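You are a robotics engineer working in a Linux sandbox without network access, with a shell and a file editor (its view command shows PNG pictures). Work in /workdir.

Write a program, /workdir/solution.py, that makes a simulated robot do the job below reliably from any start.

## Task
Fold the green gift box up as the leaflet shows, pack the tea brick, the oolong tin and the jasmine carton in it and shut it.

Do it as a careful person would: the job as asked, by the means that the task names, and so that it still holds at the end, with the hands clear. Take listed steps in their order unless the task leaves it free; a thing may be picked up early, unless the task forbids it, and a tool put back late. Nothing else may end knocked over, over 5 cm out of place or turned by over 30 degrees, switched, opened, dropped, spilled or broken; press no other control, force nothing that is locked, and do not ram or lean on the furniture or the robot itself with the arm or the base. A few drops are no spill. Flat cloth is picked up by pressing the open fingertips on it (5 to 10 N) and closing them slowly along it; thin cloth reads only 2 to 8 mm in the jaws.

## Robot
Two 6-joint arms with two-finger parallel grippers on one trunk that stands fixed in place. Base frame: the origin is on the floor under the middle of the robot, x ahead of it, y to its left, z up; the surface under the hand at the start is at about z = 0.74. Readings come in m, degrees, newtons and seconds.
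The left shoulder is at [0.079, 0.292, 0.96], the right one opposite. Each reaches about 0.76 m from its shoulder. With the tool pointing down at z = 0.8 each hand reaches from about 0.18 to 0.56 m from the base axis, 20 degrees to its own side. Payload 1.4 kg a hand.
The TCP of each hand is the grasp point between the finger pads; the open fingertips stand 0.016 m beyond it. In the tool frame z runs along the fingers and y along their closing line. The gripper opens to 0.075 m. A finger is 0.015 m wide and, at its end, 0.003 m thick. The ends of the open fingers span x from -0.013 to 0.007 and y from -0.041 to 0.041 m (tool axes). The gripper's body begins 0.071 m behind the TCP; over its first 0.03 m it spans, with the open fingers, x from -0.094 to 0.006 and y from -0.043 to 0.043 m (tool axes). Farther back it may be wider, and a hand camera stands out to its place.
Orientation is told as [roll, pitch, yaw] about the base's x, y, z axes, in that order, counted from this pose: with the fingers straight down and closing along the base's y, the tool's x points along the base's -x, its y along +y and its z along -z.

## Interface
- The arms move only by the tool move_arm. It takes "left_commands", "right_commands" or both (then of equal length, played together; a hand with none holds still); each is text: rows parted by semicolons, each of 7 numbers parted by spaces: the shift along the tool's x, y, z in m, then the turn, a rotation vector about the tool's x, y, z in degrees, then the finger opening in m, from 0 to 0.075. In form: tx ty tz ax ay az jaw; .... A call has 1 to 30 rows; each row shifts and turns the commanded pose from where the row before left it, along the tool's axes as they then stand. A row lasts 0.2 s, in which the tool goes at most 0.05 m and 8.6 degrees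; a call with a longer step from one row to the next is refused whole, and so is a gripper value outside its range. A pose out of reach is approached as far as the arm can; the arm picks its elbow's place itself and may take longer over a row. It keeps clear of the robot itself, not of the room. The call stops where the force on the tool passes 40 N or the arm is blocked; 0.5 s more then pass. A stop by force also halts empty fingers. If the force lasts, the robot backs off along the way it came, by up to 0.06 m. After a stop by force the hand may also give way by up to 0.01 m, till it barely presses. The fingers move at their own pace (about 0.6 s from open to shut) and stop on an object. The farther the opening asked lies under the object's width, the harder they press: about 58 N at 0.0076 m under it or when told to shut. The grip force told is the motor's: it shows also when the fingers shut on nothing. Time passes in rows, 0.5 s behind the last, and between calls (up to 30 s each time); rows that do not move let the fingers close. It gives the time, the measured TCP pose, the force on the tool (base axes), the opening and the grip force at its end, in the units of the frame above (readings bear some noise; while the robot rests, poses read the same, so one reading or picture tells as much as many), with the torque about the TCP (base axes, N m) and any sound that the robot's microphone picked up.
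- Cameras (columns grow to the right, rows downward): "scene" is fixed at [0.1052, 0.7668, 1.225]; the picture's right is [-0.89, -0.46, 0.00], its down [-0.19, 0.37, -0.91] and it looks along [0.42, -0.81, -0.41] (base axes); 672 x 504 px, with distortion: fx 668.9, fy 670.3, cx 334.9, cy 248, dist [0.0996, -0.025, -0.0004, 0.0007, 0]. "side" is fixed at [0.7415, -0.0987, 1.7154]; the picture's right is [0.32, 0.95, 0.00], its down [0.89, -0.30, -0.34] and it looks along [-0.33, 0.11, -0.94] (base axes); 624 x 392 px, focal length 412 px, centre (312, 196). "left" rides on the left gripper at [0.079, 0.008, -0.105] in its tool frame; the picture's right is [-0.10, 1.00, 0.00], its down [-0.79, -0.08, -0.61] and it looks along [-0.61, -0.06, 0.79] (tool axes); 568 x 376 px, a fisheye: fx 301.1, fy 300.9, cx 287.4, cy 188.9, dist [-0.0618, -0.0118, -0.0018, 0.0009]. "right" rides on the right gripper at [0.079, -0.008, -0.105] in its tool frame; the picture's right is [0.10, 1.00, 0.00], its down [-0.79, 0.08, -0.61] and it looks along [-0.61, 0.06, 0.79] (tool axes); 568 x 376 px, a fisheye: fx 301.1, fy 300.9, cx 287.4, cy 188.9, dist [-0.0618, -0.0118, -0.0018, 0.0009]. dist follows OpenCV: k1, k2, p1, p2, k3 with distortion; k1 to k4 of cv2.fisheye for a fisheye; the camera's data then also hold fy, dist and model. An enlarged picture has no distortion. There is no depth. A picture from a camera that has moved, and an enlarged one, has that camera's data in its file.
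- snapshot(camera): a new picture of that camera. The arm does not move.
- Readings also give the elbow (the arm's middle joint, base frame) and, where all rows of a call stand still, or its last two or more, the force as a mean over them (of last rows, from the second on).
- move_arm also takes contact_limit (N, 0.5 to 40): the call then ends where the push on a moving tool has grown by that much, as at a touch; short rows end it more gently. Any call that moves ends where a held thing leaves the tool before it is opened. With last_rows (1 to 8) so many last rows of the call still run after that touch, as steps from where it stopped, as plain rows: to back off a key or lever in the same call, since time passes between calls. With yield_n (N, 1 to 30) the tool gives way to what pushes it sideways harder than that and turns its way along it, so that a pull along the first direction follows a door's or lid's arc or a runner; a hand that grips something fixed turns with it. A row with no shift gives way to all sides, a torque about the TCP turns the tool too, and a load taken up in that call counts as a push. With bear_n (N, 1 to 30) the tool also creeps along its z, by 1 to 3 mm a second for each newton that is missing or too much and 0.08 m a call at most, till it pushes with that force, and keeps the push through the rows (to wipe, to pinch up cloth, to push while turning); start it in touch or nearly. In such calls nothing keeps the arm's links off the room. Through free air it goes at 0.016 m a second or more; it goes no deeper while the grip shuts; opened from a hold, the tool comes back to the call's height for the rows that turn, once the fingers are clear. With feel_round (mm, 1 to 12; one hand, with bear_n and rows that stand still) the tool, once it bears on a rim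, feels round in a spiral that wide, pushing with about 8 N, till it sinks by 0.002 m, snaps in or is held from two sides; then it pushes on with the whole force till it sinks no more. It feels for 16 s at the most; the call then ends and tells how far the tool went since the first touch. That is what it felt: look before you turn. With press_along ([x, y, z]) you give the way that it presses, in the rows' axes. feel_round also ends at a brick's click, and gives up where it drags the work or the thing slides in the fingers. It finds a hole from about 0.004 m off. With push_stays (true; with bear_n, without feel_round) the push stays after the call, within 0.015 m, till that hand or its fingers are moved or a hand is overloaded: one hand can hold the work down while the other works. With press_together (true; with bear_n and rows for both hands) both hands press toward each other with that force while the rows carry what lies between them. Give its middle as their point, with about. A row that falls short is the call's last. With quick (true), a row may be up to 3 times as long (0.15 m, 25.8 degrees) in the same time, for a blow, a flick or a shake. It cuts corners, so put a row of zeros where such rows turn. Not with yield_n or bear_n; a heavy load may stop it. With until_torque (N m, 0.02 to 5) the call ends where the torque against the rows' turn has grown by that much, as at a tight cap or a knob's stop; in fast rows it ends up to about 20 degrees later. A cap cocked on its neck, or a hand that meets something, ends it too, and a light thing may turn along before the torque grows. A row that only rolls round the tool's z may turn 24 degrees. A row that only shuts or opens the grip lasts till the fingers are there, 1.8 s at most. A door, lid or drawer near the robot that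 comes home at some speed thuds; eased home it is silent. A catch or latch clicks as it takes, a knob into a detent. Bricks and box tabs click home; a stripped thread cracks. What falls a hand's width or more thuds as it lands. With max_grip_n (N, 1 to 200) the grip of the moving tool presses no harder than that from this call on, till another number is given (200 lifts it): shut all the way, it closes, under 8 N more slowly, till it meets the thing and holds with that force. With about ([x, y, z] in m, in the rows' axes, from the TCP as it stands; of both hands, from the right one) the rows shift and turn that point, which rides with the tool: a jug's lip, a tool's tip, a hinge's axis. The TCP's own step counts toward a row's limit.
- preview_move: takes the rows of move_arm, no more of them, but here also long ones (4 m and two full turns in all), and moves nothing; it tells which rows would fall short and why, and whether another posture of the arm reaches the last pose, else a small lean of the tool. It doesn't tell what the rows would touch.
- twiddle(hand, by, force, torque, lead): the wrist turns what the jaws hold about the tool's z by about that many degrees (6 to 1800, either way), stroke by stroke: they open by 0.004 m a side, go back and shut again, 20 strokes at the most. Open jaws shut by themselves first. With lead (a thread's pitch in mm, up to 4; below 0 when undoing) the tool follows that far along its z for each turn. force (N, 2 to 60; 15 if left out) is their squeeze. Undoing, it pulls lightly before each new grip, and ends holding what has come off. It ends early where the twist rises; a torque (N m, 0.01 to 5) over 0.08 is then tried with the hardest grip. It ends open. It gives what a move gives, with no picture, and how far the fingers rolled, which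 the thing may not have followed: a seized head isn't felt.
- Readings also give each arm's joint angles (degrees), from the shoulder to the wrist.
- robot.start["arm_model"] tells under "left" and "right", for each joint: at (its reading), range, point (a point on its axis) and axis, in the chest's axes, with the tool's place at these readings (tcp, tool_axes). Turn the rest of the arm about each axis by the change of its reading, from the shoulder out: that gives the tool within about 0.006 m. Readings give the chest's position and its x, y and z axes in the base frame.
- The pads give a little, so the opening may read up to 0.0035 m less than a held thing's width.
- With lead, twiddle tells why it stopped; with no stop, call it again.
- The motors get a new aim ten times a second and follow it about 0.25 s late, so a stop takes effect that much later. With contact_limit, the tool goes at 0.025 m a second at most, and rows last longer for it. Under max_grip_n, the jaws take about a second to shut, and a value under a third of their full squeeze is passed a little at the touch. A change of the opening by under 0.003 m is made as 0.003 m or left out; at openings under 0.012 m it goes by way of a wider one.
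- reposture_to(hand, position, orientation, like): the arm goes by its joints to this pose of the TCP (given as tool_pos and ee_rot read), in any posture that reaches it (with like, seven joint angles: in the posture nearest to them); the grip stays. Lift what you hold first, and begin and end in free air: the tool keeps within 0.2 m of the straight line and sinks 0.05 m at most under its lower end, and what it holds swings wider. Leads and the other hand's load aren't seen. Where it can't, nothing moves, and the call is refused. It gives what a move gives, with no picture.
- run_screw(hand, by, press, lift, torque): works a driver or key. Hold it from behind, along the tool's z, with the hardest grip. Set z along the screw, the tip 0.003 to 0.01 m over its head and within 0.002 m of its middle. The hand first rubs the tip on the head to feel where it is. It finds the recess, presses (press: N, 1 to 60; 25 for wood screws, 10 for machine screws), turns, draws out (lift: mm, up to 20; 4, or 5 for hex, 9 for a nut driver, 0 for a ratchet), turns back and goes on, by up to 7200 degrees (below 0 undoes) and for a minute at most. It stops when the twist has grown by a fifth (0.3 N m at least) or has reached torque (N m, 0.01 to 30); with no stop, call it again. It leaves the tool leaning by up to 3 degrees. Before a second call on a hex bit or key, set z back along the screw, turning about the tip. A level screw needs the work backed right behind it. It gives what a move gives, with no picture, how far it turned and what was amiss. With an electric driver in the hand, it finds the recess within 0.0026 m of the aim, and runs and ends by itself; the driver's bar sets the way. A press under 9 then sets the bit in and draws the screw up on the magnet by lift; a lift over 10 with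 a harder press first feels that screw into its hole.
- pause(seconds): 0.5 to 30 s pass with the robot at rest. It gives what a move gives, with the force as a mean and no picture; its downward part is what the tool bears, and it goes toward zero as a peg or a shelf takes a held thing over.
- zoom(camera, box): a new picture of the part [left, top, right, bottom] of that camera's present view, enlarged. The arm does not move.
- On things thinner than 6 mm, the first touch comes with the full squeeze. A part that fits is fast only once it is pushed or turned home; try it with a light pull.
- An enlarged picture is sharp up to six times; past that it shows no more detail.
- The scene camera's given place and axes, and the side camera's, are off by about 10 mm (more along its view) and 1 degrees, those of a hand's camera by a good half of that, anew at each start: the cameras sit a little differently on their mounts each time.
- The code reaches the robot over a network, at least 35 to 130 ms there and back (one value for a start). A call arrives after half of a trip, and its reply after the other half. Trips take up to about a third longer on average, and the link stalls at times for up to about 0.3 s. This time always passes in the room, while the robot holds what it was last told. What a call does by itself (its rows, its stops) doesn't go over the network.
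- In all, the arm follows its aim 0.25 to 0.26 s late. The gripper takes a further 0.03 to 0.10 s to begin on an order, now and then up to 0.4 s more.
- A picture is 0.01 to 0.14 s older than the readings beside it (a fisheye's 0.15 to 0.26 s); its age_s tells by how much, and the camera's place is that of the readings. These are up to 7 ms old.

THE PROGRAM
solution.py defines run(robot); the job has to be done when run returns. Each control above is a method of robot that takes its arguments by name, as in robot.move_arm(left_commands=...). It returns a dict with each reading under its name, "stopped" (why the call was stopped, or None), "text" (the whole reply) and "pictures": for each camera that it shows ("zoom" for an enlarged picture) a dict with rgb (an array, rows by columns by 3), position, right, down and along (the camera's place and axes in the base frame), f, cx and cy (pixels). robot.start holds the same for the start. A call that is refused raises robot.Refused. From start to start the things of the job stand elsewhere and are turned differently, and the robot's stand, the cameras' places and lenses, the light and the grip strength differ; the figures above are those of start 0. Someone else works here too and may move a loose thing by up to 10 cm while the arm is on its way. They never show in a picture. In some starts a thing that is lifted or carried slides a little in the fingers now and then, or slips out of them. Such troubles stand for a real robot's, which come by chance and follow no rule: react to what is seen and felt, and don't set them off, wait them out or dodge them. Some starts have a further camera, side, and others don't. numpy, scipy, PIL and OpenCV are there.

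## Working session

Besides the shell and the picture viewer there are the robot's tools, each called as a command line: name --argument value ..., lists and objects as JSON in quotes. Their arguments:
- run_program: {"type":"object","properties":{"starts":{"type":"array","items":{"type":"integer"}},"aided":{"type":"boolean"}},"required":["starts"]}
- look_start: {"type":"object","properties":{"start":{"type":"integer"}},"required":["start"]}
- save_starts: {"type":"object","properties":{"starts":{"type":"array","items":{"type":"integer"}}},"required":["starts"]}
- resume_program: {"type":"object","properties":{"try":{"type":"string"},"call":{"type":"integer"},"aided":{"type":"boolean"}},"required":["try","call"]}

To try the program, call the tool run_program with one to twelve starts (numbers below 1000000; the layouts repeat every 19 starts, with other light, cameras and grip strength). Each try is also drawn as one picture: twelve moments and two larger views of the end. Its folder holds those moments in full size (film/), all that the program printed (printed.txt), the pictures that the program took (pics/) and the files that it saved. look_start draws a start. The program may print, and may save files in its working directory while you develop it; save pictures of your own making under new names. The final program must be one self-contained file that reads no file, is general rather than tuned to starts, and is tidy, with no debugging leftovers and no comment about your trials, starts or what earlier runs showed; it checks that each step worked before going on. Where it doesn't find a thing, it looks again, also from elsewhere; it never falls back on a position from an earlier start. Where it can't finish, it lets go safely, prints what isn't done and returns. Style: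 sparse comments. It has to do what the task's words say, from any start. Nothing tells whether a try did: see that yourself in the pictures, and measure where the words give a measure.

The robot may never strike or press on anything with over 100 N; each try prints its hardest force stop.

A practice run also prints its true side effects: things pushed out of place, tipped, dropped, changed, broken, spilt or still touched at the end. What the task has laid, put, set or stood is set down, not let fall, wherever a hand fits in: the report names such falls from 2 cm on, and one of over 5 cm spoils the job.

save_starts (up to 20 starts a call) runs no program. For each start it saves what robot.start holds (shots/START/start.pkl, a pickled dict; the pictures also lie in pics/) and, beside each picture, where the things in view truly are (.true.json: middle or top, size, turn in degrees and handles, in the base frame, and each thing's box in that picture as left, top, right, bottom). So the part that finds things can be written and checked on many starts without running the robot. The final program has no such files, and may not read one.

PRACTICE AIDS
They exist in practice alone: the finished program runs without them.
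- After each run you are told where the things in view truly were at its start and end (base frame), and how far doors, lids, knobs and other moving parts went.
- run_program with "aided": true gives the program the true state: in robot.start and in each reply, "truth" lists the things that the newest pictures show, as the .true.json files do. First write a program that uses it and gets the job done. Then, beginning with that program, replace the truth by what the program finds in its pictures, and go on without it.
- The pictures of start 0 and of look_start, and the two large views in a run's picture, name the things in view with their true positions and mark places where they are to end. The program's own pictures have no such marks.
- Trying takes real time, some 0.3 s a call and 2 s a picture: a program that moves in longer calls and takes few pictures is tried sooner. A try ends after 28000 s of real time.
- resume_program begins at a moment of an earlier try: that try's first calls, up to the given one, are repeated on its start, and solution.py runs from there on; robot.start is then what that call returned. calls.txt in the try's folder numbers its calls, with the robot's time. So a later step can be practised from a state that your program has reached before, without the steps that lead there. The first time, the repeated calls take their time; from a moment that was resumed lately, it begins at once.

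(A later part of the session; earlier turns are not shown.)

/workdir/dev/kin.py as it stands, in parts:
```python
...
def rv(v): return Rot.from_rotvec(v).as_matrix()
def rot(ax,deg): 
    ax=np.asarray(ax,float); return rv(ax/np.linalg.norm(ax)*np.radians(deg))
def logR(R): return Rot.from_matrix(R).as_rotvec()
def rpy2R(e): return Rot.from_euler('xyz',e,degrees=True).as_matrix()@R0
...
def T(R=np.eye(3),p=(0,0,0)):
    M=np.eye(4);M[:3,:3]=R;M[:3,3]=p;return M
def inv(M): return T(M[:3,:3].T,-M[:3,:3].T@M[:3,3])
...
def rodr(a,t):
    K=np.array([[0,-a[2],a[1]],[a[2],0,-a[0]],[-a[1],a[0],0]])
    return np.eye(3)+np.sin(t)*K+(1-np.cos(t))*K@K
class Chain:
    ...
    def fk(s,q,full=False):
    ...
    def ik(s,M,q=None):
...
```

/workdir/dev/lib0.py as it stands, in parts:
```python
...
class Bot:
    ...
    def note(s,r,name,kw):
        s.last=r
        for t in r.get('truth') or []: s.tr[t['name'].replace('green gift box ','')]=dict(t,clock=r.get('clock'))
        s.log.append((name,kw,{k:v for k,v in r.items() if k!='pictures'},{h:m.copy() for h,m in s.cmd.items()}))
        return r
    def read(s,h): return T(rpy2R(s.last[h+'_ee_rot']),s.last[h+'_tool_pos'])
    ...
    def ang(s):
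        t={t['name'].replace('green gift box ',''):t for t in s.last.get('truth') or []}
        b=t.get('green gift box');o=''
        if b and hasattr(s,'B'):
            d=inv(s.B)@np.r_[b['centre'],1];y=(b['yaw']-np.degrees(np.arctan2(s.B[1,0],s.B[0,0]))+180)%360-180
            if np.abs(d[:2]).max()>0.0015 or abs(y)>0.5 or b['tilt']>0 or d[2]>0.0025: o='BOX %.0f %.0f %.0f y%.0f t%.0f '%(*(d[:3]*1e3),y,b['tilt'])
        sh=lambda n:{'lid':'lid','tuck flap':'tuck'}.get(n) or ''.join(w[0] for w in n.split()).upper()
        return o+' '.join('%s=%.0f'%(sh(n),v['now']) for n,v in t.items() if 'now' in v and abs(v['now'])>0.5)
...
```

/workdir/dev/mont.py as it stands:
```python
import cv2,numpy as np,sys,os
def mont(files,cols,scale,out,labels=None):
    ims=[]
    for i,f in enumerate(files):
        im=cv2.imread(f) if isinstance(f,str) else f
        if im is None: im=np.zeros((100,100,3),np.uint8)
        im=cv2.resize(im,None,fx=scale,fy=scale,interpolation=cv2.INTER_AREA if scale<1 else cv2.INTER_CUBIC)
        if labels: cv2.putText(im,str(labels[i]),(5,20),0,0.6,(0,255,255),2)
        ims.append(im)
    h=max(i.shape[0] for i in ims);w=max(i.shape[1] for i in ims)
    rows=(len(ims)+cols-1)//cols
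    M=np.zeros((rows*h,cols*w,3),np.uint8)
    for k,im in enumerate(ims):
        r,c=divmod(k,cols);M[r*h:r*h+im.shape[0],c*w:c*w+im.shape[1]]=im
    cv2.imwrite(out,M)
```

View /workdir/view/a.png

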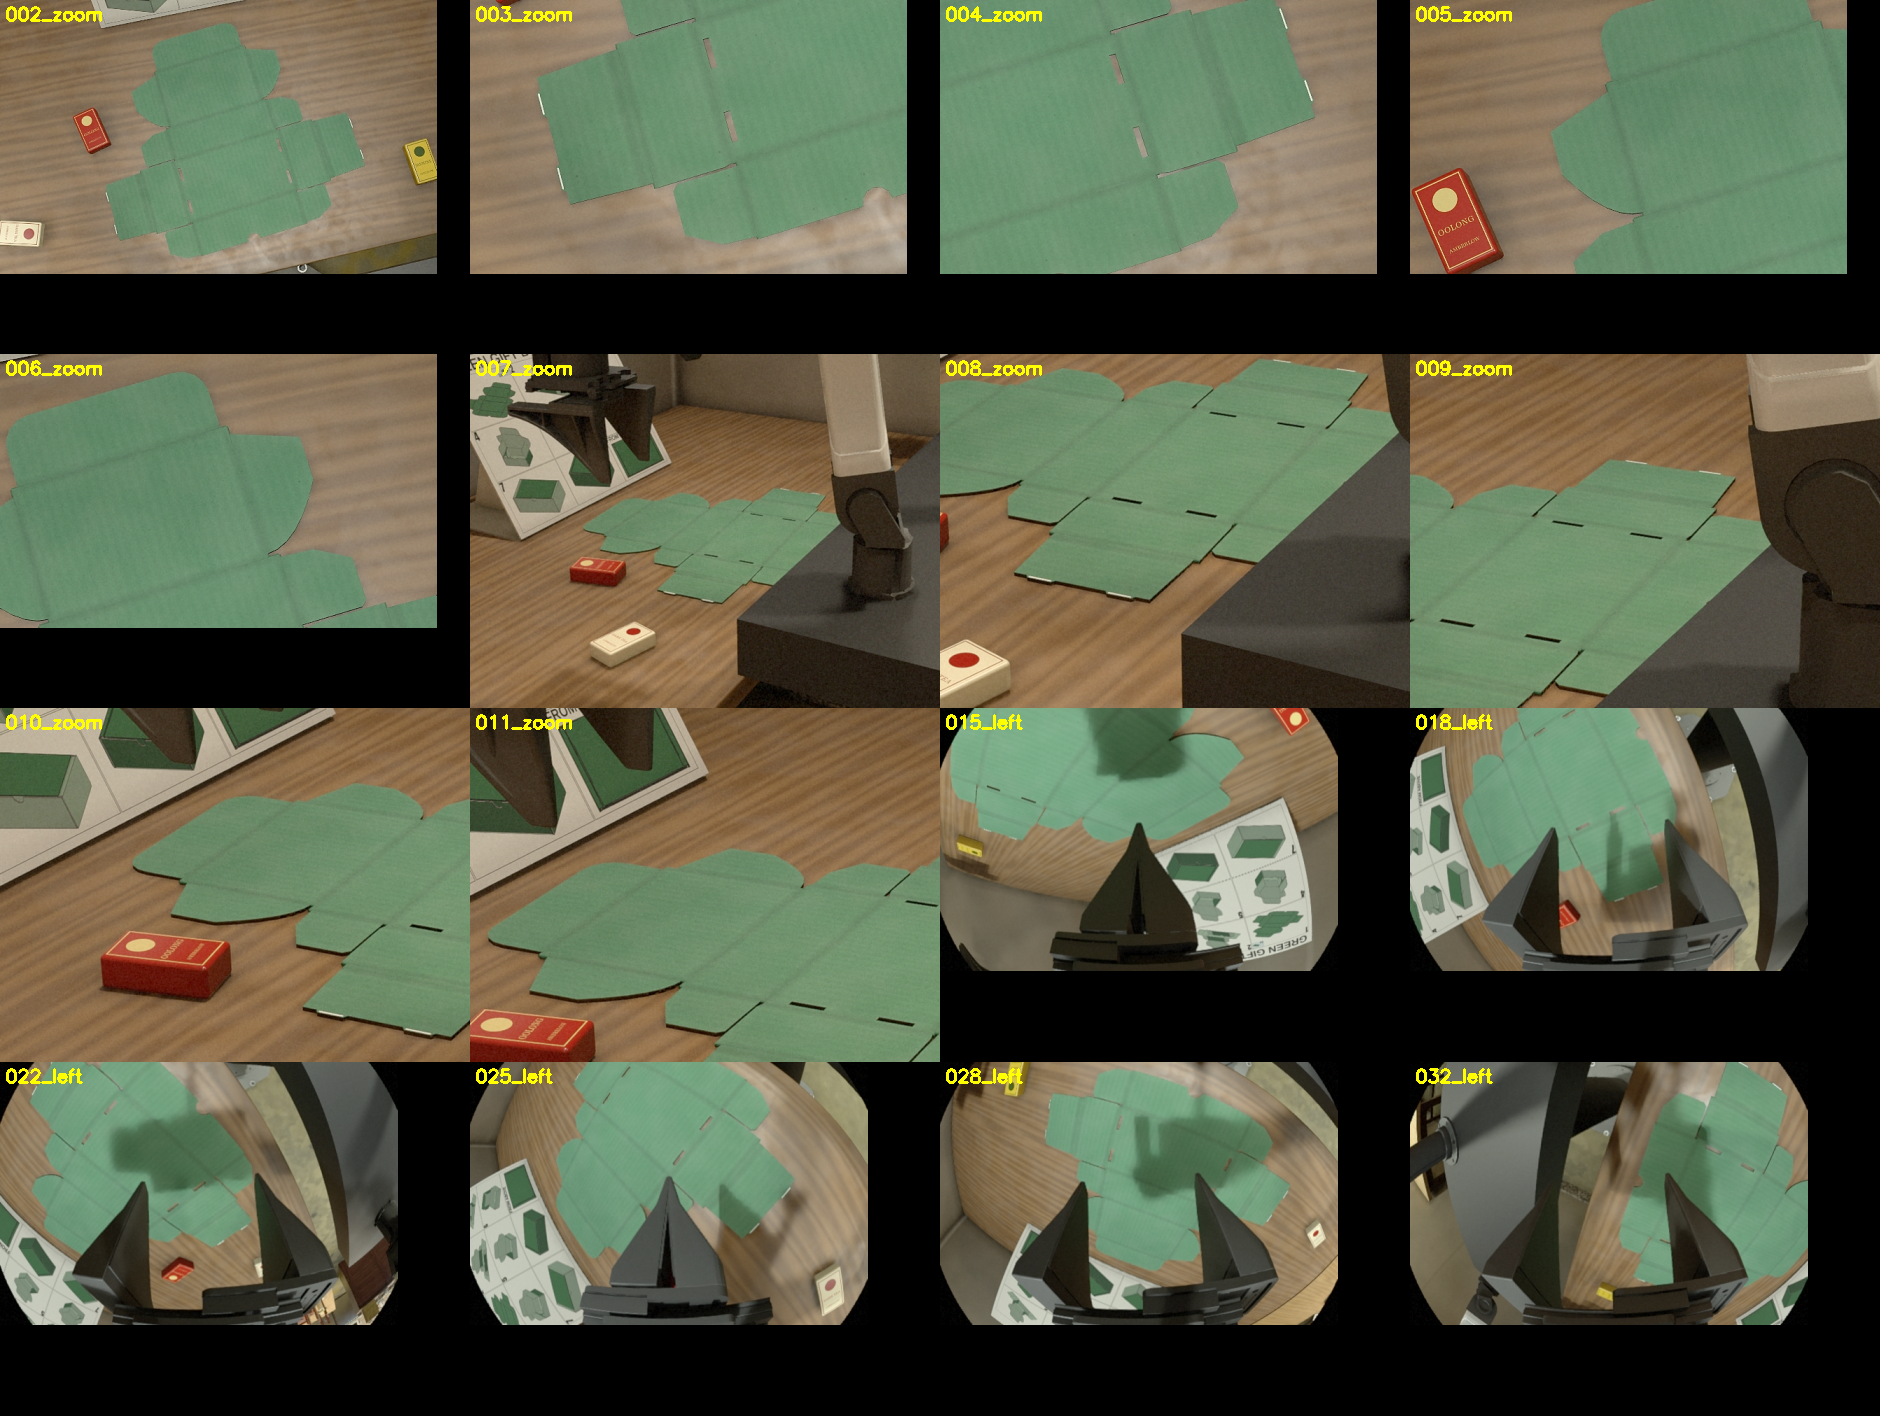

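```bash
cd /workdir/dev; cat > cam.py <<'E'
import cv2
class Cam:
    def __init__(s,p):
        s.rgb=p['rgb'];s.h,s.w=s.rgb.shape[:2]
        s.T=T(Rot.from_matrix(np.c_[p['right'],p['down'],p['along']]).as_matrix(),p['position'])
        s.f=np.array([p['f'],p.get('fy',p['f'])]);s.c=np.array([p['cx'],p['cy']],float)
        s.k=np.array(p.get('dist',[0]*5),float);s.fish=p.get('model')=='fisheye'
    def px(s,P):
        r=np.hypot(P[...,0],P[...,1])+1e-12;k=s.k
        if s.fish:
            t=np.minimum(np.arctan2(r,P[...,2]),1.5);t2=t*t
            xy=P[...,:2]*(t*(1+t2*(k[0]+t2*(k[1]+t2*(k[2]+t2*k[3]))))/r)[...,None]
        else:
            xy=P[...,:2]/np.maximum(P[...,2:],1e-3);x,y=xy[...,0],xy[...,1];r2=np.minimum(x*x+y*y,1.)
            xy=xy*(1+r2*(k[0]+r2*(k[1]+r2*k[4])))[...,None]+np.stack([2*k[2]*x*y+k[3]*(r2+2*x*x),k[2]*(r2+2*y*y)+2*k[3]*x*y],-1)
        return xy*s.f+s.c
    def proj(s,P,M=None):
        M=s.T if M is None else M
        return s.px((np.asarray(P)-M[:3,3])@M[:3,:3])
    def rays(s,uv):
        d=(np.asarray(uv,float)-s.c)/s.f;k=s.k
        if s.fish:
            r=np.linalg.norm(d,axis=-1)+1e-12;t=r.copy()
            for _ in range(12): t2=np.minimum(t,1.4)**2;t=r/(1+t2*(k[0]+t2*(k[1]+t2*(k[2]+t2*k[3]))))
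            return np.concatenate([d*(np.sin(t)/r)[...,None],np.cos(t)[...,None]],-1)
        xy=d.copy()
        for _ in range(6): xy+=d-(s.px(np.concatenate([xy,np.ones_like(xy[...,:1])],-1))-s.c)/s.f
        v=np.concatenate([xy,np.ones_like(xy[...,:1])],-1);return v/np.linalg.norm(v,axis=-1,keepdims=True)
E
cat > dv.py <<'E'
import json,glob,os,pickle,sys
for f in ('kin.py','cam.py'): exec(open('/workdir/dev/'+f).read())
from mont import mont
np.set_printoptions(suppress=True,precision=4,linewidth=200)
def load(f):
    p=json.load(open(f[:-4]+'.json'));p['rgb']=cv2.imread(f)[...,::-1].copy();return p
def rundir(n): return glob.glob(f'/workdir/runs/{n:03d}_*')[0]
def pics(n,kind=''): return sorted(glob.glob(rundir(n)+f'/pics/*{kind}.png'),key=lambda s:int(os.path.basename(s).split('_')[0]))
CEN={'back wall':(0,.083),'front wall':(0,-.083),'left outer wall':(-.1225,0),'right outer wall':(.1225,0),'left wall top':(-.1548,0),'right wall top':(.1548,0),'left inner wall':(-.1866,0),'right inner wall':(.1866,0),'lid':(0,.1645),'left front ear':(-.1137,-.0817),'right front ear':(.1137,-.0817),'left back ear':(-.1137,.0817),'right back ear':(.1137,.0817)}
def truebox(things):
    A=[];Bq=[]
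    for t in things:
        n=t['name'].replace('green gift box ','')
        if n in CEN: A.append(CEN[n]);Bq.append(t['centre'][:2])
        if n=='green gift box': A.append((0,0));Bq.append(t['centre'][:2])
    A=np.array(A);Bq=np.array(Bq);a=A-A.mean(0);b=Bq-Bq.mean(0)
    th=np.arctan2((a[:,0]*b[:,1]-a[:,1]*b[:,0]).sum(),(a*b).sum());R=rot(Z,np.degrees(th))
    return T(R,np.r_[Bq.mean(0)-R[:2,:2]@A.mean(0),0.74])
def startbox(i):
    return truebox([t for c in ('scene','side','left','right') if os.path.exists(f'/workdir/shots/{i}/pics/000_{c}.true.json') for t in json.load(open(f'/workdir/shots/{i}/pics/000_{c}.true.json'))['things']])
E
cat > rect.py <<'E'
from dv import *
from scipy.optimize import least_squares
B=startbox(9);F=pics(6,'zoom')[:5];C=[Cam(load(f)) for f in F]
print(load(F[1]).keys(),C[1].c,C[1].f)
s=0.00025;xs=np.arange(-0.24,0.24,s);ys=np.arange(0.29,-0.13,-s)
G=np.stack(np.meshgrid(xs,ys),-1);P=np.concatenate([G,np.full_like(G[...,:1],0.003)],-1)@B[:3,:3].T+B[:3,3]
out=np.zeros(P.shape,np.uint8)
for c in C:
    uv=c.proj(P).astype(np.float32);ok=(uv[...,0]>1)&(uv[...,1]>1)&(uv[...,0]<c.w-2)&(uv[...,1]<c.h-2)
    out[ok]=cv2.remap(c.rgb,uv[...,0]-0.5,uv[...,1]-0.5,cv2.INTER_CUBIC)[ok]
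out=np.clip((out.astype(float)-60)*2.2,0,255).astype(np.uint8)
cv2.imwrite('../view/rect.png',out[...,::-1])
E
python3 rect.py
```

```text
dict_keys(['position', 'right', 'down', 'along', 'f', 'cx', 'cy', 'age_s', 'rgb']) [559.8 -45.6] [2060.3 2060.3]
```

View /workdir/view/rect.png

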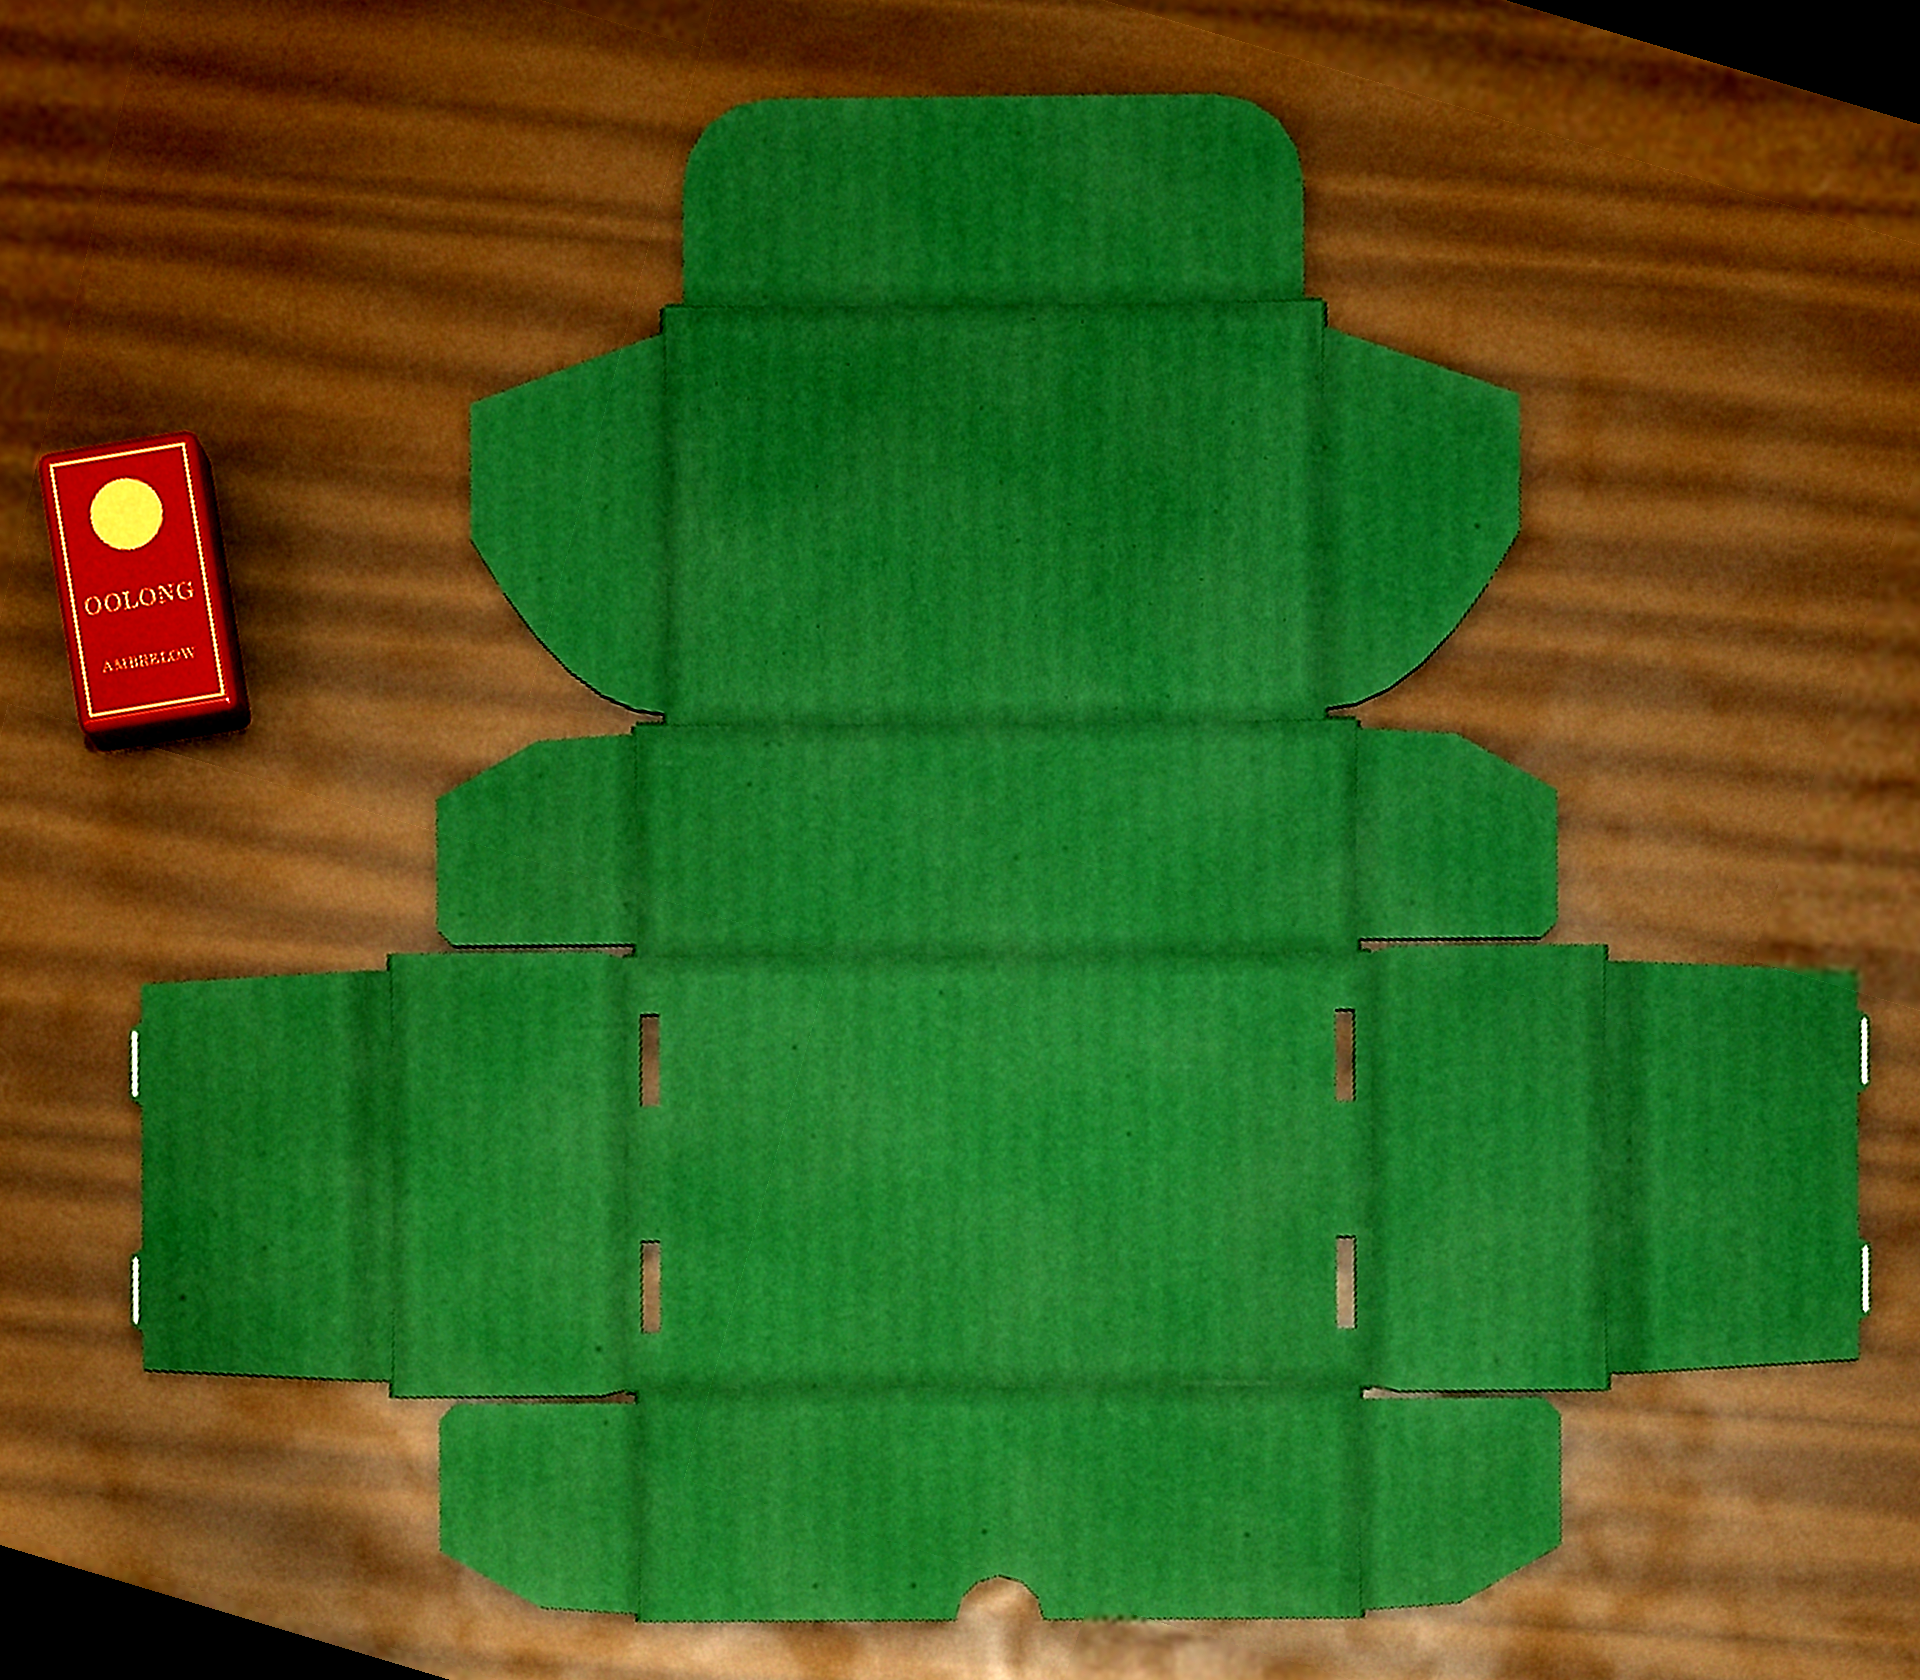

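```bash
cd /workdir/dev; cat > box.py <<'E'
def _panels():
    """name: (parent, point on the crease, crease axis, outline of the flat card in mm)."""
    def sym(h): return h+[(-x,y) for x,y in h[::-1]]
    def symy(h): return h+[(x,-y) for x,y in h[::-1]]
    P={'base':(None,(0,0),X,[(93,-54),(93,54),(-93,54),(-93,-54)]),
       'front':('base',(0,-54),-X,sym([(90,-54),(90,-111.5),(10.7,-111.5),(9.3,-106.2),(5.3,-102.2),(0.1,-100.8)])),
       'back':('base',(0,54),X,sym([(90,54),(90,112)])),
       'lid':('back',(0,112),X,sym([(82,112),(82,216.2)])),
       'tuck':('lid',(0,216.2),X,sym([(77,216.2),(77,247),(75.5,254.7),(71.1,261.1),(64.7,265.5),(57,267)]))}
    ear=[(90,57.3),(135.5,57.3),(139.2,61),(139.2,93.5),(114.2,107.8),(90,109.3)]
    side={'fear':('front',90,[(x,-y) for x,y in ear]),'bear':('back',90,ear),
          'outer':('base',93,symy([(93,54),(98,55),(151.3,55)])),
          'top':('outer',151.3,symy([(151.3,51.2),(158,50.9)])),
          'inner':('top',158,symy([(158,50.9),(213,48.2)])),
          'wing':('lid',82,[(82,113.9),(90.4,115.3),(97.8,118.8),(105.5,124.5),(114,133.7),(122.2,144.6),(130.3,158.4),(130.3,192),(82,208.5)])}
    for n,(par,x0,poly) in side.items():
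        for t,sg in (('L',-1),('R',1)):
            P[n+t]=(par if par in P else par+t,(sg*x0,0),-sg*Y,[(sg*x,y) for x,y in poly])
    out={}
    for n,(par,h,ax,poly) in P.items():
        poly=np.array(poly,float)/1e3
        if cv2.contourArea(poly.astype(np.float32),True)<0: poly=poly[::-1]
        out[n]=(par,np.r_[np.array(h)/1e3,HALF],ax,poly)
    return out
HALF=0.0015
PANELS=_panels()
NAMES=list(PANELS)
def frames(ang):
    F={'base':np.eye(4)}
    for n,(par,h,ax,_) in PANELS.items():
        if par:
            R=rodr(ax,np.radians(ang.get(n,0.)));F[n]=F[par]@T(R,h-R@h)
    return F
def _samples(step=0.003):
    out=[]
    for i,(n,(par,h,ax,poly)) in enumerate(PANELS.items()):
        loops=[poly]
        if n=='base': loops+=[np.array([(84.,16.7),(84,39.5),(88.7,39.5),(88.7,16.7)])[::sx*sy]*(sx,sy)/1e3 for sx in (1,-1) for sy in (1,-1)]
        for L in loops:
            for a,b in zip(L,np.roll(L,-1,0)):
                l=np.linalg.norm(b-a);k=int(round(l/step))
                for u in (np.arange(k)+0.5)/max(k,1):
                    p=a+(b-a)*u;d=(b-a)/l;o=np.array([d[1],-d[0]])
                    nb=[j for j,m in enumerate(NAMES) if j!=i and cv2.pointPolygonTest(PANELS[m][3].astype(np.float32),tuple(map(float,p+o*0.0005)),False)>0]
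                    out.append((i,nb[0] if nb else -1,*p,*d))
    out=np.array(out);z=np.zeros((len(out),1))
    return out[:,0].astype(int),out[:,1].astype(int),np.c_[out[:,2:4],z+HALF],np.c_[out[:,4:6],z]
S_PANEL,S_NEXT,S_POINT,S_DIR=_samples()
E
cat > flat.py <<'E'
def green(rgb):
    a=rgb.astype(np.float32);return (a[...,1]-a[...,0])/(a[...,1]+a[...,0]+12)
def sample(im,uv): return cv2.remap(im,uv[...,0].astype(np.float32)-0.5,uv[...,1].astype(np.float32)-0.5,cv2.INTER_LINEAR,borderValue=np.nan)
def fit_flat(cam,M,widths=(25,16,10,6,4,3,3),mask=None,dbg=None):
    "M: camera pose in the box frame"
    k=S_NEXT<0;P=S_POINT[k]+[0,0,HALF];D=S_DIR[k];O=np.cross(D,Z)
    a=cv2.GaussianBlur(cam.rgb.astype(np.float32),(0,0),0.6);G=a[...,1]-a[...,0];g=green(a)
    for w in widths:
        uv=cam.proj(P,M);t=cam.proj(P+D*1e-3,M)-uv;t/=np.linalg.norm(t,axis=1)[:,None];n=np.c_[-t[:,1],t[:,0]]
        n*=np.sign(((cam.proj(P+O*1e-3,M)-uv)*n).sum(1))[:,None]
        s=np.arange(-w-2,w+2.1,0.5);q=uv[:,None]+n[:,None]*s[None,:,None]
        pr=np.nan_to_num(sample(G,q));pg=sample(g,q)
        d=(pr[:,3:-5]-pr[:,5:-3]);ok=(pg[:,:-8]>0.10)&(pg[:,8:]<0.06)
        if mask is not None: ok&=sample(mask,q)[:,4:-4]<0.5
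        d=np.where(ok,d,0)*np.exp(-0.5*(s[4:-4]/w)**2);j=np.clip(d.argmax(1),1,d.shape[1]-2);r=np.arange(len(j))
        raw=pr[:,3:-5]-pr[:,5:-3];y0,y1,y2=raw[r,j-1],raw[r,j],raw[r,j+1]
        e=s[4:-4][j]+0.5*np.clip(0.5*(y0-y2)/np.minimum(y0-2*y1+y2,-1e-6),-1,1);good=d[r,j]>2
        J=[]
        for i in range(6):
            v=np.zeros(6);v[i]=1e-5;J.append(((cam.proj(P,M@T(rv(v[3:]),v[:3]))-uv)*n).sum(1)/1e-5)
        J=np.array(J).T[good];e=e[good];x=np.zeros(6)
        if len(e)<20: return M,None,0,9
        for _ in range(6):
            W=1/(1+((e-J@x)/(w/5))**2)**2;H=J.T@(J*W[:,None])
            x=np.linalg.solve(H+np.diag([1e4]*3+[4e2]*3)*w,J.T@(W*e))
        M=M@T(rv(x[3:]),x[:3])
    res=e-J@x;inl=np.abs(res)<1.2
    return M,H,int(inl.sum()),float(np.sqrt((res[inl]**2).mean()))
E
cat > cal1.py <<'E'
from dv import *
for f in ('box.py','flat.py'): exec(open(f).read())
run=int(sys.argv[1]);st=int(rundir(run).split('start')[1]);B=startbox(st%19)
L=pickle.load(open(rundir(run)+'/log.pkl','rb'));out={}
ims=[]
for h in ('left','right'):
    snaps=[i for i,l in enumerate(L) if l[0]=='snap' and l[1]['camera']==h];F=[f for f in pics(run,h) if '/000_' not in f];out[h]=[]
    for i,f in zip(snaps,F):
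        c=Cam(load(f));M0=inv(B)@c.T;M,H,n,rms=fit_flat(c,M0)
        M,H,n,rms=fit_flat(c,M,(8,5,3,3))
        r=L[i-1][2];d=inv(M0)@M
        out[h].append(dict(M=B@M,H=H,n=n,rms=rms,nom=c.T,r=r,prev=L[i-3][2] if i>3 else r,cmd=L[i-1][3][h]))
        print(h,i,n,'%.2f'%rms,(B[:3,:3]@(M-M0)[:3,3]*1e3).round(1),np.degrees(logR((B@M)[:3,:3]@c.T[:3,:3].T)).round(2),r[h+'_joint angles'])
        im=c.rgb[...,::-1].copy()
        for u in c.proj(S_POINT[S_NEXT<0]+[0,0,HALF],M): cv2.circle(im,tuple(int(x*4-2) for x in u),2,(0,0,255),-1,8,2)
        ims.append(im)
pickle.dump(out,open(f'cal_{run}.pkl','wb'));mont(ims[::4],4,0.8,'../view/a.png')
E
python3 cal1.py 6
```

```text
left 13 368 0.30 [-5.6 -2.5 -4. ] [-0.32  2.93  5.49] [30.8, 27.9, 0.0, 100.1, 24.2, 87.2, -14.0]
left 15 445 0.27 [12.9 -4.1 -5.3] [1.19 3.59 5.06] [17.7, 3.3, 0.0, 124.9, 42.0, 63.9, 85.9]
left 17 480 0.28 [11.8 -0.9 -8.9] [ 2.1  -0.31  5.47] [45.6, 26.9, 0.0, 89.7, 69.1, 86.0, 99.0]
left 19 424 0.29 [ 9.9 -9.8  1. ] [1.7  4.89 3.95] [2.0, 34.1, 0.0, 100.1, 54.7, 49.0, 35.9]
left 21 527 0.25 [ 6.3 -5.  -5.1] [1.73 1.78 5.58] [41.1, 25.6, 0.0, 86.1, 58.9, 78.6, 62.5]
left 23 410 0.28 [-4.1  2.6  1.9] [3.9  0.49 5.03] [46.2, 28.4, 0.0, 90.2, 74.6, 74.3, -29.1]
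left 25 476 0.30 [-3.4 -2.9 -5.3] [-0.25 -0.25  5.07] [39.8, 29.8, 0.0, 80.5, 60.9, 112.6, 1.7]
left 27 313 0.25 [11.9 -5.6 -6.1] [2.79 4.45 4.68] [35.8, 42.1, 0.0, 85.9, 33.3, 49.7, 92.7]
left 29 397 0.28 [-4.5 -5.6  0. ] [2.58 1.16 5.2 ] [25.6, 47.7, 0.0, 65.0, 75.9, 84.5, -18.6]
left 31 388 0.29 [-3.4 -1.3 -0.4] [3.19 2.24 5.29] [47.9, 37.7, 0.0, 82.8, 51.8, 69.7, 8.9]
left 33 299 0.31 [-3.8  8.8 -6.5] [0.77 2.14 5.63] [52.6, 36.9, 0.0, 95.0, 25.9, 94.5, -49.2]
left 35 456 0.32 [ 8.  -0.7 -8.6] [-0.5  -0.58  5.16] [58.0, 61.1, 0.0, 39.5, 71.3, 112.2, 72.1]
left 37 346 0.33 [11.3  0.1 -7.8] [ 0.76 -0.22  5.22] [31.9, 19.2, 0.0, 112.5, 45.8, 98.6, 96.1]
left 39 432 0.29 [ 9.9 -5.  -6. ] [0.99 3.2  5.26] [28.9, 34.5, 0.0, 89.3, 36.8, 70.7, 91.8]
left 41 324 0.31 [-2.5  5.7 -7.5] [-0.66 -0.67  5.14] [61.4, 55.4, 0.0, 60.2, 58.1, 119.4, -11.6]
left 43 364 0.32 [-4.9 -5.6 -0.7] [1.07 3.02 5.31] [27.7, 41.9, 0.0, 84.3, 38.1, 78.0, -4.2]
left 45 396 0.32 [ 0.9 -8.2  1.3] [3.14 2.76 4.45] [21.3, 26.0, 0.0, 100.1, 63.4, 64.2, 6.7]
left 47 426 0.29 [-4.8  7.3 -4.4] [0.89 1.11 5.71] [40.1, 21.8, 0.0, 115.1, 31.8, 97.1, -63.3]
left 49 435 0.28 [-5.9  2.4 -4.2] [0.62 1.71 5.42] [39.1, 13.5, 0.0, 126.8, 23.3, 92.5, -37.8]
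left 51 347 0.32 [-3.2  8.2 -9.8] [-0.67  2.8   5.25] [42.9, 23.4, 0.0, 121.2, 0.1, 95.5, -66.6]
left 53 459 0.26 [-2.  11.8 -2.6] [ 1.16 -0.4   5.64] [49.1, 21.3, 0.0, 105.3, 51.7, 103.3, -77.2]
left 55 486 0.31 [-3.6  8.2 -1.7] [ 1.57 -0.24  5.38] [44.8, 22.5, 0.0, 106.1, 52.2, 99.1, -69.2]
left 57 254 0.30 [-4.7  7.3 -6.8] [-0.26  0.86  5.45] [45.7, 55.3, 0.0, 54.5, 51.0, 108.4, -54.3]
left 59 429 0.32 [-1.7 -7.  -1.4] [1.26 2.54 5.37] [27.7, 27.7, 0.0, 90.3, 50.9, 79.2, 14.1]
right 62 426 0.32 [-13.8  -5.1   9.5] [-0.51  1.81 -2.23] [9.4, 13.5, 0.0, 108.6, 41.0, 51.0, 0.1]
right 64 490 0.30 [-9.5  2.7 12.3] [ 0.63  0.44 -2.85] [38.9, 27.7, 0.0, 90.8, 32.3, 76.9, 80.5]
right 66 464 0.31 [-12.2  -1.7  10.5] [-0.27  0.04 -3.09] [52.6, 42.4, 0.0, 68.4, 57.2, 82.4, 31.9]
right 68 473 0.32 [-14.    5.1   8.9] [-0.07 -0.39 -2.71] [50.6, 53.6, 0.0, 49.2, 66.8, 90.8, 55.7]
right 70 413 0.32 [ 4.2  6.5 10.7] [-1.94  0.24 -2.02] [14.8, 52.1, 0.0, 74.0, 76.4, 59.1, 63.9]
right 72 470 0.35 [-14.1  -4.    8.1] [-0.08  1.14 -2.71] [33.3, 7.6, 0.0, 117.3, 27.8, 70.4, 19.8]
right 74 468 0.31 [-15.4   1.3   8.1] [-0.01 -0.4  -3.1 ] [40.6, 30.2, 0.0, 89.2, 50.2, 95.4, 13.2]
right 76 445 0.33 [-6.5  4.9 13.5] [-1.13  0.85 -2.39] [18.2, 47.6, 0.0, 57.6, 73.0, 60.6, 47.0]
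right 78 378 0.33 [-9.   1.1 12.7] [-0.13  1.65 -2.15] [9.3, 19.3, 0.0, 131.4, 5.1, 50.8, 49.1]
right 80 352 0.32 [-11.8   0.8  10.9] [ 0.6   1.45 -2.35] [13.9, 22.7, 0.0, 120.1, 1.8, 56.8, 52.5]
right 82 482 0.32 [-10.   -4.8  11.6] [-1.39  0.97 -2.91] [39.5, 39.8, 0.0, 70.3, 62.4, 62.7, 16.4]
right 84 380 0.36 [-5.5  9.2 12.5] [-0.56  0.18 -2.76] [15.8, 38.2, 0.0, 81.4, 54.4, 74.8, 60.9]
right 86 445 0.34 [-12.2  -4.4  10.5] [-1.19  0.38 -2.92] [47.6, 61.9, 0.0, 32.6, 75.3, 73.0, 18.2]
right 88 447 0.34 [-2.7 -0.1 13.5] [-2.02  0.97 -1.68] [14.9, 58.3, 0.0, 66.5, 74.4, 49.0, 19.6]
right 90 442 0.32 [ -7.9 -11.6  11.6] [-1.22 -0.18 -3.06] [53.5, 22.5, 0.0, 97.9, 50.2, 82.2, -34.2]
right 92 461 0.34 [-11.9  -8.8  10.1] [-1.26  0.68 -2.51] [30.4, 28.3, 0.0, 82.1, 59.5, 68.9, -25.1]
right 94 527 0.34 [ -6.9 -14.1  10.8] [-1.45  0.46 -2.86] [31.5, 5.7, 0.0, 104.7, 58.2, 71.6, -60.5]
right 96 455 0.29 [-14.   -8.7   7.2] [-0.55  1.15 -2.41] [27.3, 6.2, 0.0, 116.7, 33.3, 66.8, -18.8]
right 98 421 0.29 [-0.8  5.2 11.7] [-0.61  0.03 -3.13] [45.2, 16.5, 0.0, 109.7, 39.6, 71.5, 97.7]
right 100 420 0.29 [-3.6  5.2 13.5] [-1.04  0.63 -2.61] [22.7, 20.4, 0.0, 122.5, 32.4, 62.2, 59.5]
right 102 442 0.32 [-5.3  4.5 12.1] [-0.72  0.13 -3.04] [38.8, 56.9, 0.0, 45.2, 69.8, 72.3, 71.8]
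right 104 445 0.31 [4.  6.9 9.3] [-1.33 -0.64 -2.9 ] [39.2, 61.7, 0.0, 51.1, 71.9, 68.5, 105.4]
right 106 330 0.28 [-2.8  9.7  9.5] [-1.07 -0.69 -2.73] [38.0, 70.4, 0.0, 28.7, 87.2, 75.7, 77.9]
right 108 363 0.32 [4.5 8.  8.5] [-0.87 -1.02 -3.06] [39.3, 62.6, 0.0, 52.2, 69.7, 83.0, 116.9]
```

View /workdir/view/a.png

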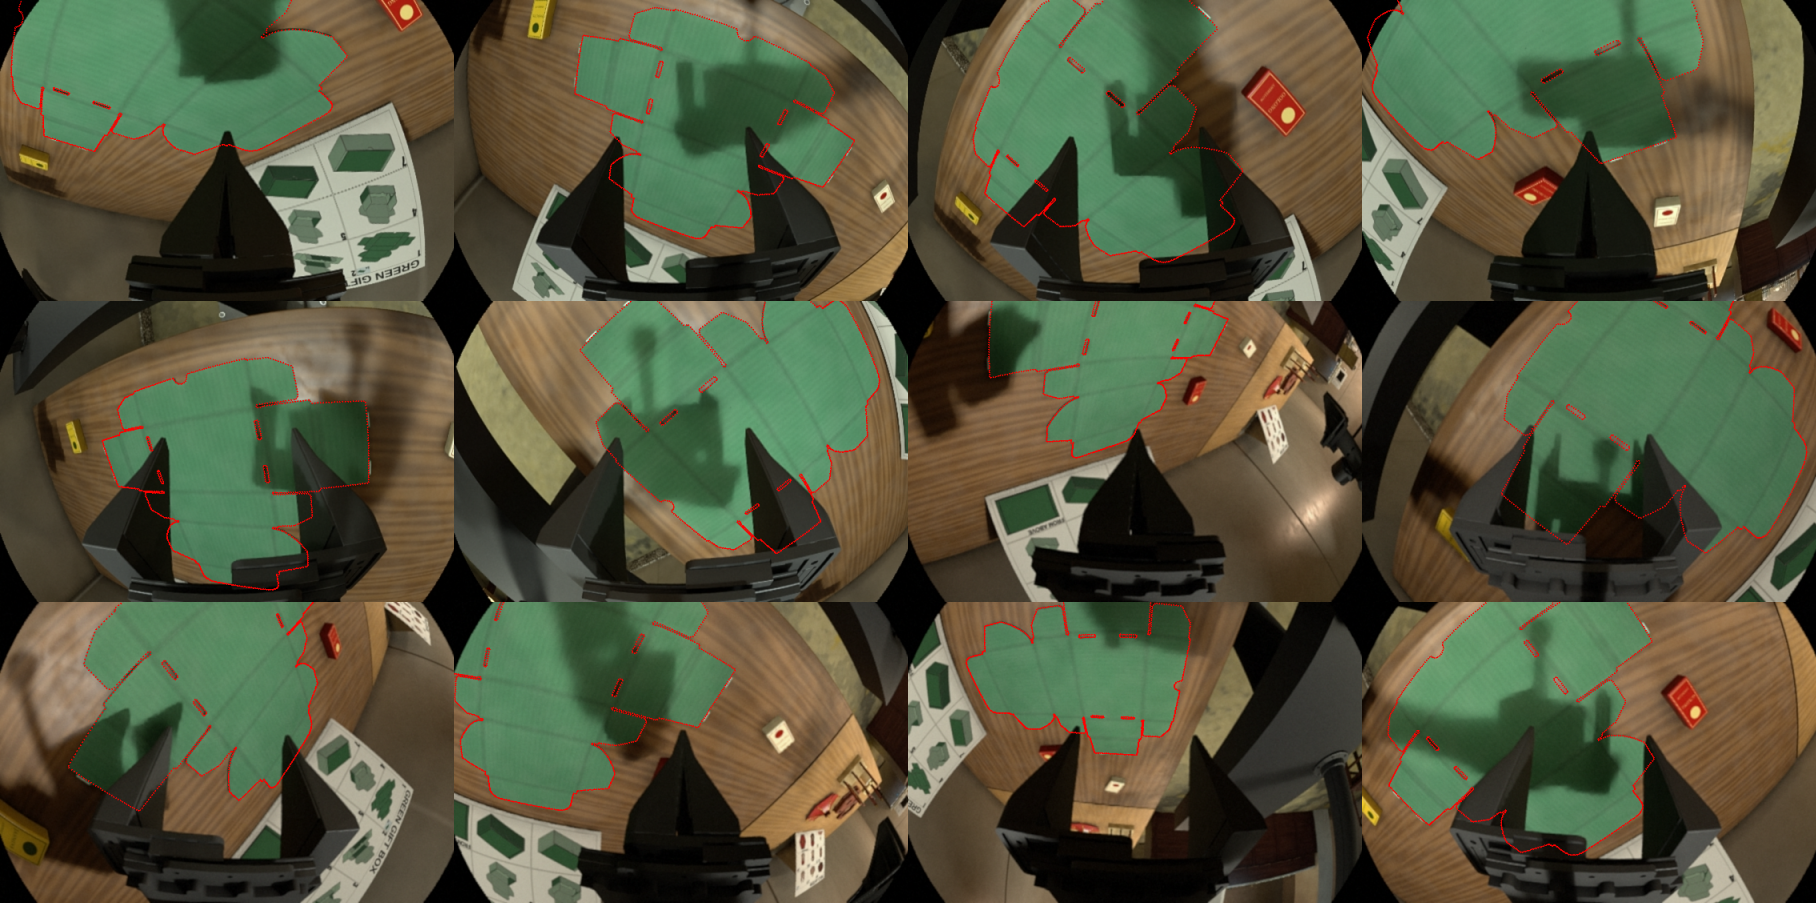

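```bash
cd /workdir/dev; cat > cal2.py <<'E'
from dv import *
from scipy.optimize import least_squares
run=int(sys.argv[1]);D=pickle.load(open(f'cal_{run}.pkl','rb'));L=pickle.load(open(rundir(run)+'/log.pkl','rb'));S=L[0][2]
K=[0,1,3,4,5,6]
def grav(ch,q):
    M,J,P=ch.fk(q,True);A=J[3:].T
    pts=[(1,(P[1]+P[2])/2,1.4),(2,(P[2]+P[3])/2,1.0),(3,(P[3]+P[4])/2,0.45),(4,(P[4]+P[5])/2,0.4),(5,(M@[-0.04,0,-0.1,1])[:3],0.7)]
    return np.array([sum(np.cross(p-P[j],[0,0,-9.81*m])@A[j] for i,p,m in pts if i>=j) for j in range(6)])
for h in D:
    ch=Chain(S['arm_model'][h],np.array([0,0,0.96]));d=D[h]
    Q=np.array([ch.ik(T(rpy2R(x['r'][h+'_ee_rot']),x['r'][h+'_tool_pos']),np.radians(np.array(x['r'][h+'_joint angles'])[K]))[0] for x in d])
    print('ik vs reading',np.degrees(np.abs(Q-np.radians(np.array([x['r'][h+'_joint angles'] for x in d])[:,K])).max(0)))
    mounts=[inv(ch.fk(q))@x['nom'] for q,x in zip(Q,d)];mount=mounts[0];print(np.std([m[:3,3] for m in mounts],0),np.mean([m[:3,3] for m in mounts],0),np.mean([m[:3,:3] for m in mounts],0).T.ravel())
    G=np.array([grav(ch,q) for q in Q])
    # direction of last motion
    Dr=[]
    for q,x in zip(Q,d):
        a=T(rpy2R(x['prev'][h+'_ee_rot']),x['prev'][h+'_tool_pos']) if h+'_ee_rot' in x['prev'] else ch.fk(q);b=ch.fk(q)
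        m=T(b[:3,:3]@rv(0.1*logR(b[:3,:3].T@a[:3,:3])),b[:3,3]+0.1*(a[:3,3]-b[:3,3]));Dr.append(np.tanh((q-ch.ik(m,q)[0])/0.002))
    Dr=np.array(Dr)
    def res(x,use,raw=False):
        x=x.reshape(-1,6);o=[]
        for q,g,dr,dd,mt in zip(Q,G,Dr,d,mounts):
            dq=x[0].copy()
            f={'g':g,'sg':np.tanh(g/0.05),'dir':dr,'gain':q-Q.mean(0),'sq':(q-Q.mean(0))**2}
            for i,u in enumerate(use): dq+=x[3+i]*f[u]
            M=T(rv(x[2,3:]),x[2,:3])@ch.fk(q+dq)@mt@T(rv(x[1,3:]),x[1,:3]);e=inv(dd['M'])@M
            if raw: o.append(np.r_[((M@inv(mt)-dd['M']@inv(mt))@[0,0,0.016,1])[:3]*1e3,np.degrees(logR(M[:3,:3]@dd['M'][:3,:3].T))])
            else: o.append(np.r_[e[:3,3]/0.0007,logR(e[:3,:3])/0.003])
        if raw: return np.array(o)
        return np.r_[np.ravel(o),x[0]/0.05,x[1,:3]/0.005,x[1,3:]/0.012,x[2,:3]/0.0003,x[2,3:]/0.001,x[3:].ravel()/0.03]
    for use in ([],['g'],['dir'],['sg'],['gain'],['g','dir'],['g','dir','sg'],['g','dir','sg','gain'],['g','dir','sg','gain','sq']):
        s=least_squares(res,np.zeros(18+6*len(use)),args=(use,));r=res(s.x,use,True);x=s.x.reshape(-1,6)
        print(h,use,'cost %.0f'%s.cost,'rms',np.sqrt((r**2).mean(0)).round(2))
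        if len(use) in (0,4):
            print('   off',np.degrees(x[0]).round(2),'mount',(x[1,:3]*1e3).round(1),np.degrees(x[1,3:]).round(2))
            for i,u in enumerate(use): print('   ',u,np.degrees(x[3+i]).round(2))
E
python3 cal2.py 6
```

```text
ik vs reading [0.0635 0.098  0.103  0.1303 0.0762 0.1092]
[0.0004 0.0006 0.0003] [ 0.0795  0.0075 -0.1047] [-0.0988  0.9951 -0.0002 -0.7874 -0.0783 -0.6115 -0.6085 -0.0603  0.7913]
left [] cost 140 rms [1.24 1.64 0.73 0.15 0.21 0.13]
   off [-0.12  0.14  0.06  1.37  1.32  5.  ] mount [ 1.  -2.6  1.9] [ 0.11  0.01 -0.58]
left ['g'] cost 107 rms [0.8  1.43 0.77 0.13 0.11 0.13]
left ['dir'] cost 88 rms [1.01 1.05 0.59 0.16 0.18 0.1 ]
left ['sg'] cost 121 rms [0.99 1.55 0.77 0.14 0.13 0.13]
left ['gain'] cost 83 rms [0.94 0.88 0.74 0.13 0.11 0.14]
left ['g', 'dir'] cost 66 rms [0.59 0.91 0.64 0.13 0.09 0.1 ]
left ['g', 'dir', 'sg'] cost 63 rms [0.55 0.89 0.65 0.11 0.07 0.09]
left ['g', 'dir', 'sg', 'gain'] cost 56 rms [0.51 0.77 0.59 0.11 0.07 0.1 ]
   off [ 0.01  1.34 -1.45  1.37  1.38  5.22] mount [ 1.3 -2.5  2. ] [ 0.16 -0.07 -0.55]
    g [ 0.   -0.16  0.34  0.13 -0.24 -0.02]
    dir [-0.14 -0.07 -0.05 -0.03 -0.03 -0.06]
    sg [-0.    0.48 -0.52  0.11  0.2  -0.41]
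    gain [-0.44  1.11 -0.16 -0.19  0.21 -0.01]
left ['g', 'dir', 'sg', 'gain', 'sq'] cost 54 rms [0.48 0.75 0.59 0.11 0.08 0.11]
ik vs reading [0.0635 0.1407 0.2089 0.1491 0.1001 0.1237]
[0.0002 0.0003 0.0002] [ 0.0781 -0.0077 -0.1029] [ 0.0963  0.9954 -0.0004 -0.7871  0.0759 -0.6121 -0.6092  0.0593  0.7908]
right [] cost 92 rms [1.03 1.21 0.61 0.12 0.16 0.16]
   off [ 0.2   0.05  0.13 -0.28  1.33  2.89] mount [  1.    0.7 -15.2] [0.32 0.25 0.38]
right ['g'] cost 80 rms [0.88 1.06 0.57 0.13 0.12 0.16]
right ['dir'] cost 62 rms [0.9  0.8  0.62 0.12 0.14 0.11]
right ['sg'] cost 80 rms [0.88 1.1  0.62 0.12 0.11 0.15]
right ['gain'] cost 69 rms [0.88 0.77 0.64 0.12 0.13 0.15]
right ['g', 'dir'] cost 55 rms [0.7  0.7  0.59 0.12 0.12 0.11]
right ['g', 'dir', 'sg'] cost 49 rms [0.62 0.66 0.58 0.1  0.09 0.1 ]
right ['g', 'dir', 'sg', 'gain'] cost 42 rms [0.59 0.54 0.55 0.1  0.09 0.1 ]
   off [ 0.23  1.24 -0.45 -0.7   1.33  2.97] mount [  0.8   1.4 -15.9] [0.33 0.23 0.37]
    g [-0.   -0.18  0.21 -0.2  -0.33  0.  ]
    dir [-0.14 -0.01 -0.05 -0.06 -0.07 -0.06]
    sg [ 0.    0.45 -0.16  0.25  0.06  0.15]
    gain [-0.05  0.87 -0.41 -0.23  0.02  0.05]
right ['g', 'dir', 'sg', 'gain', 'sq'] cost 39 rms [0.52 0.46 0.54 0.09 0.08 0.1 ]
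```

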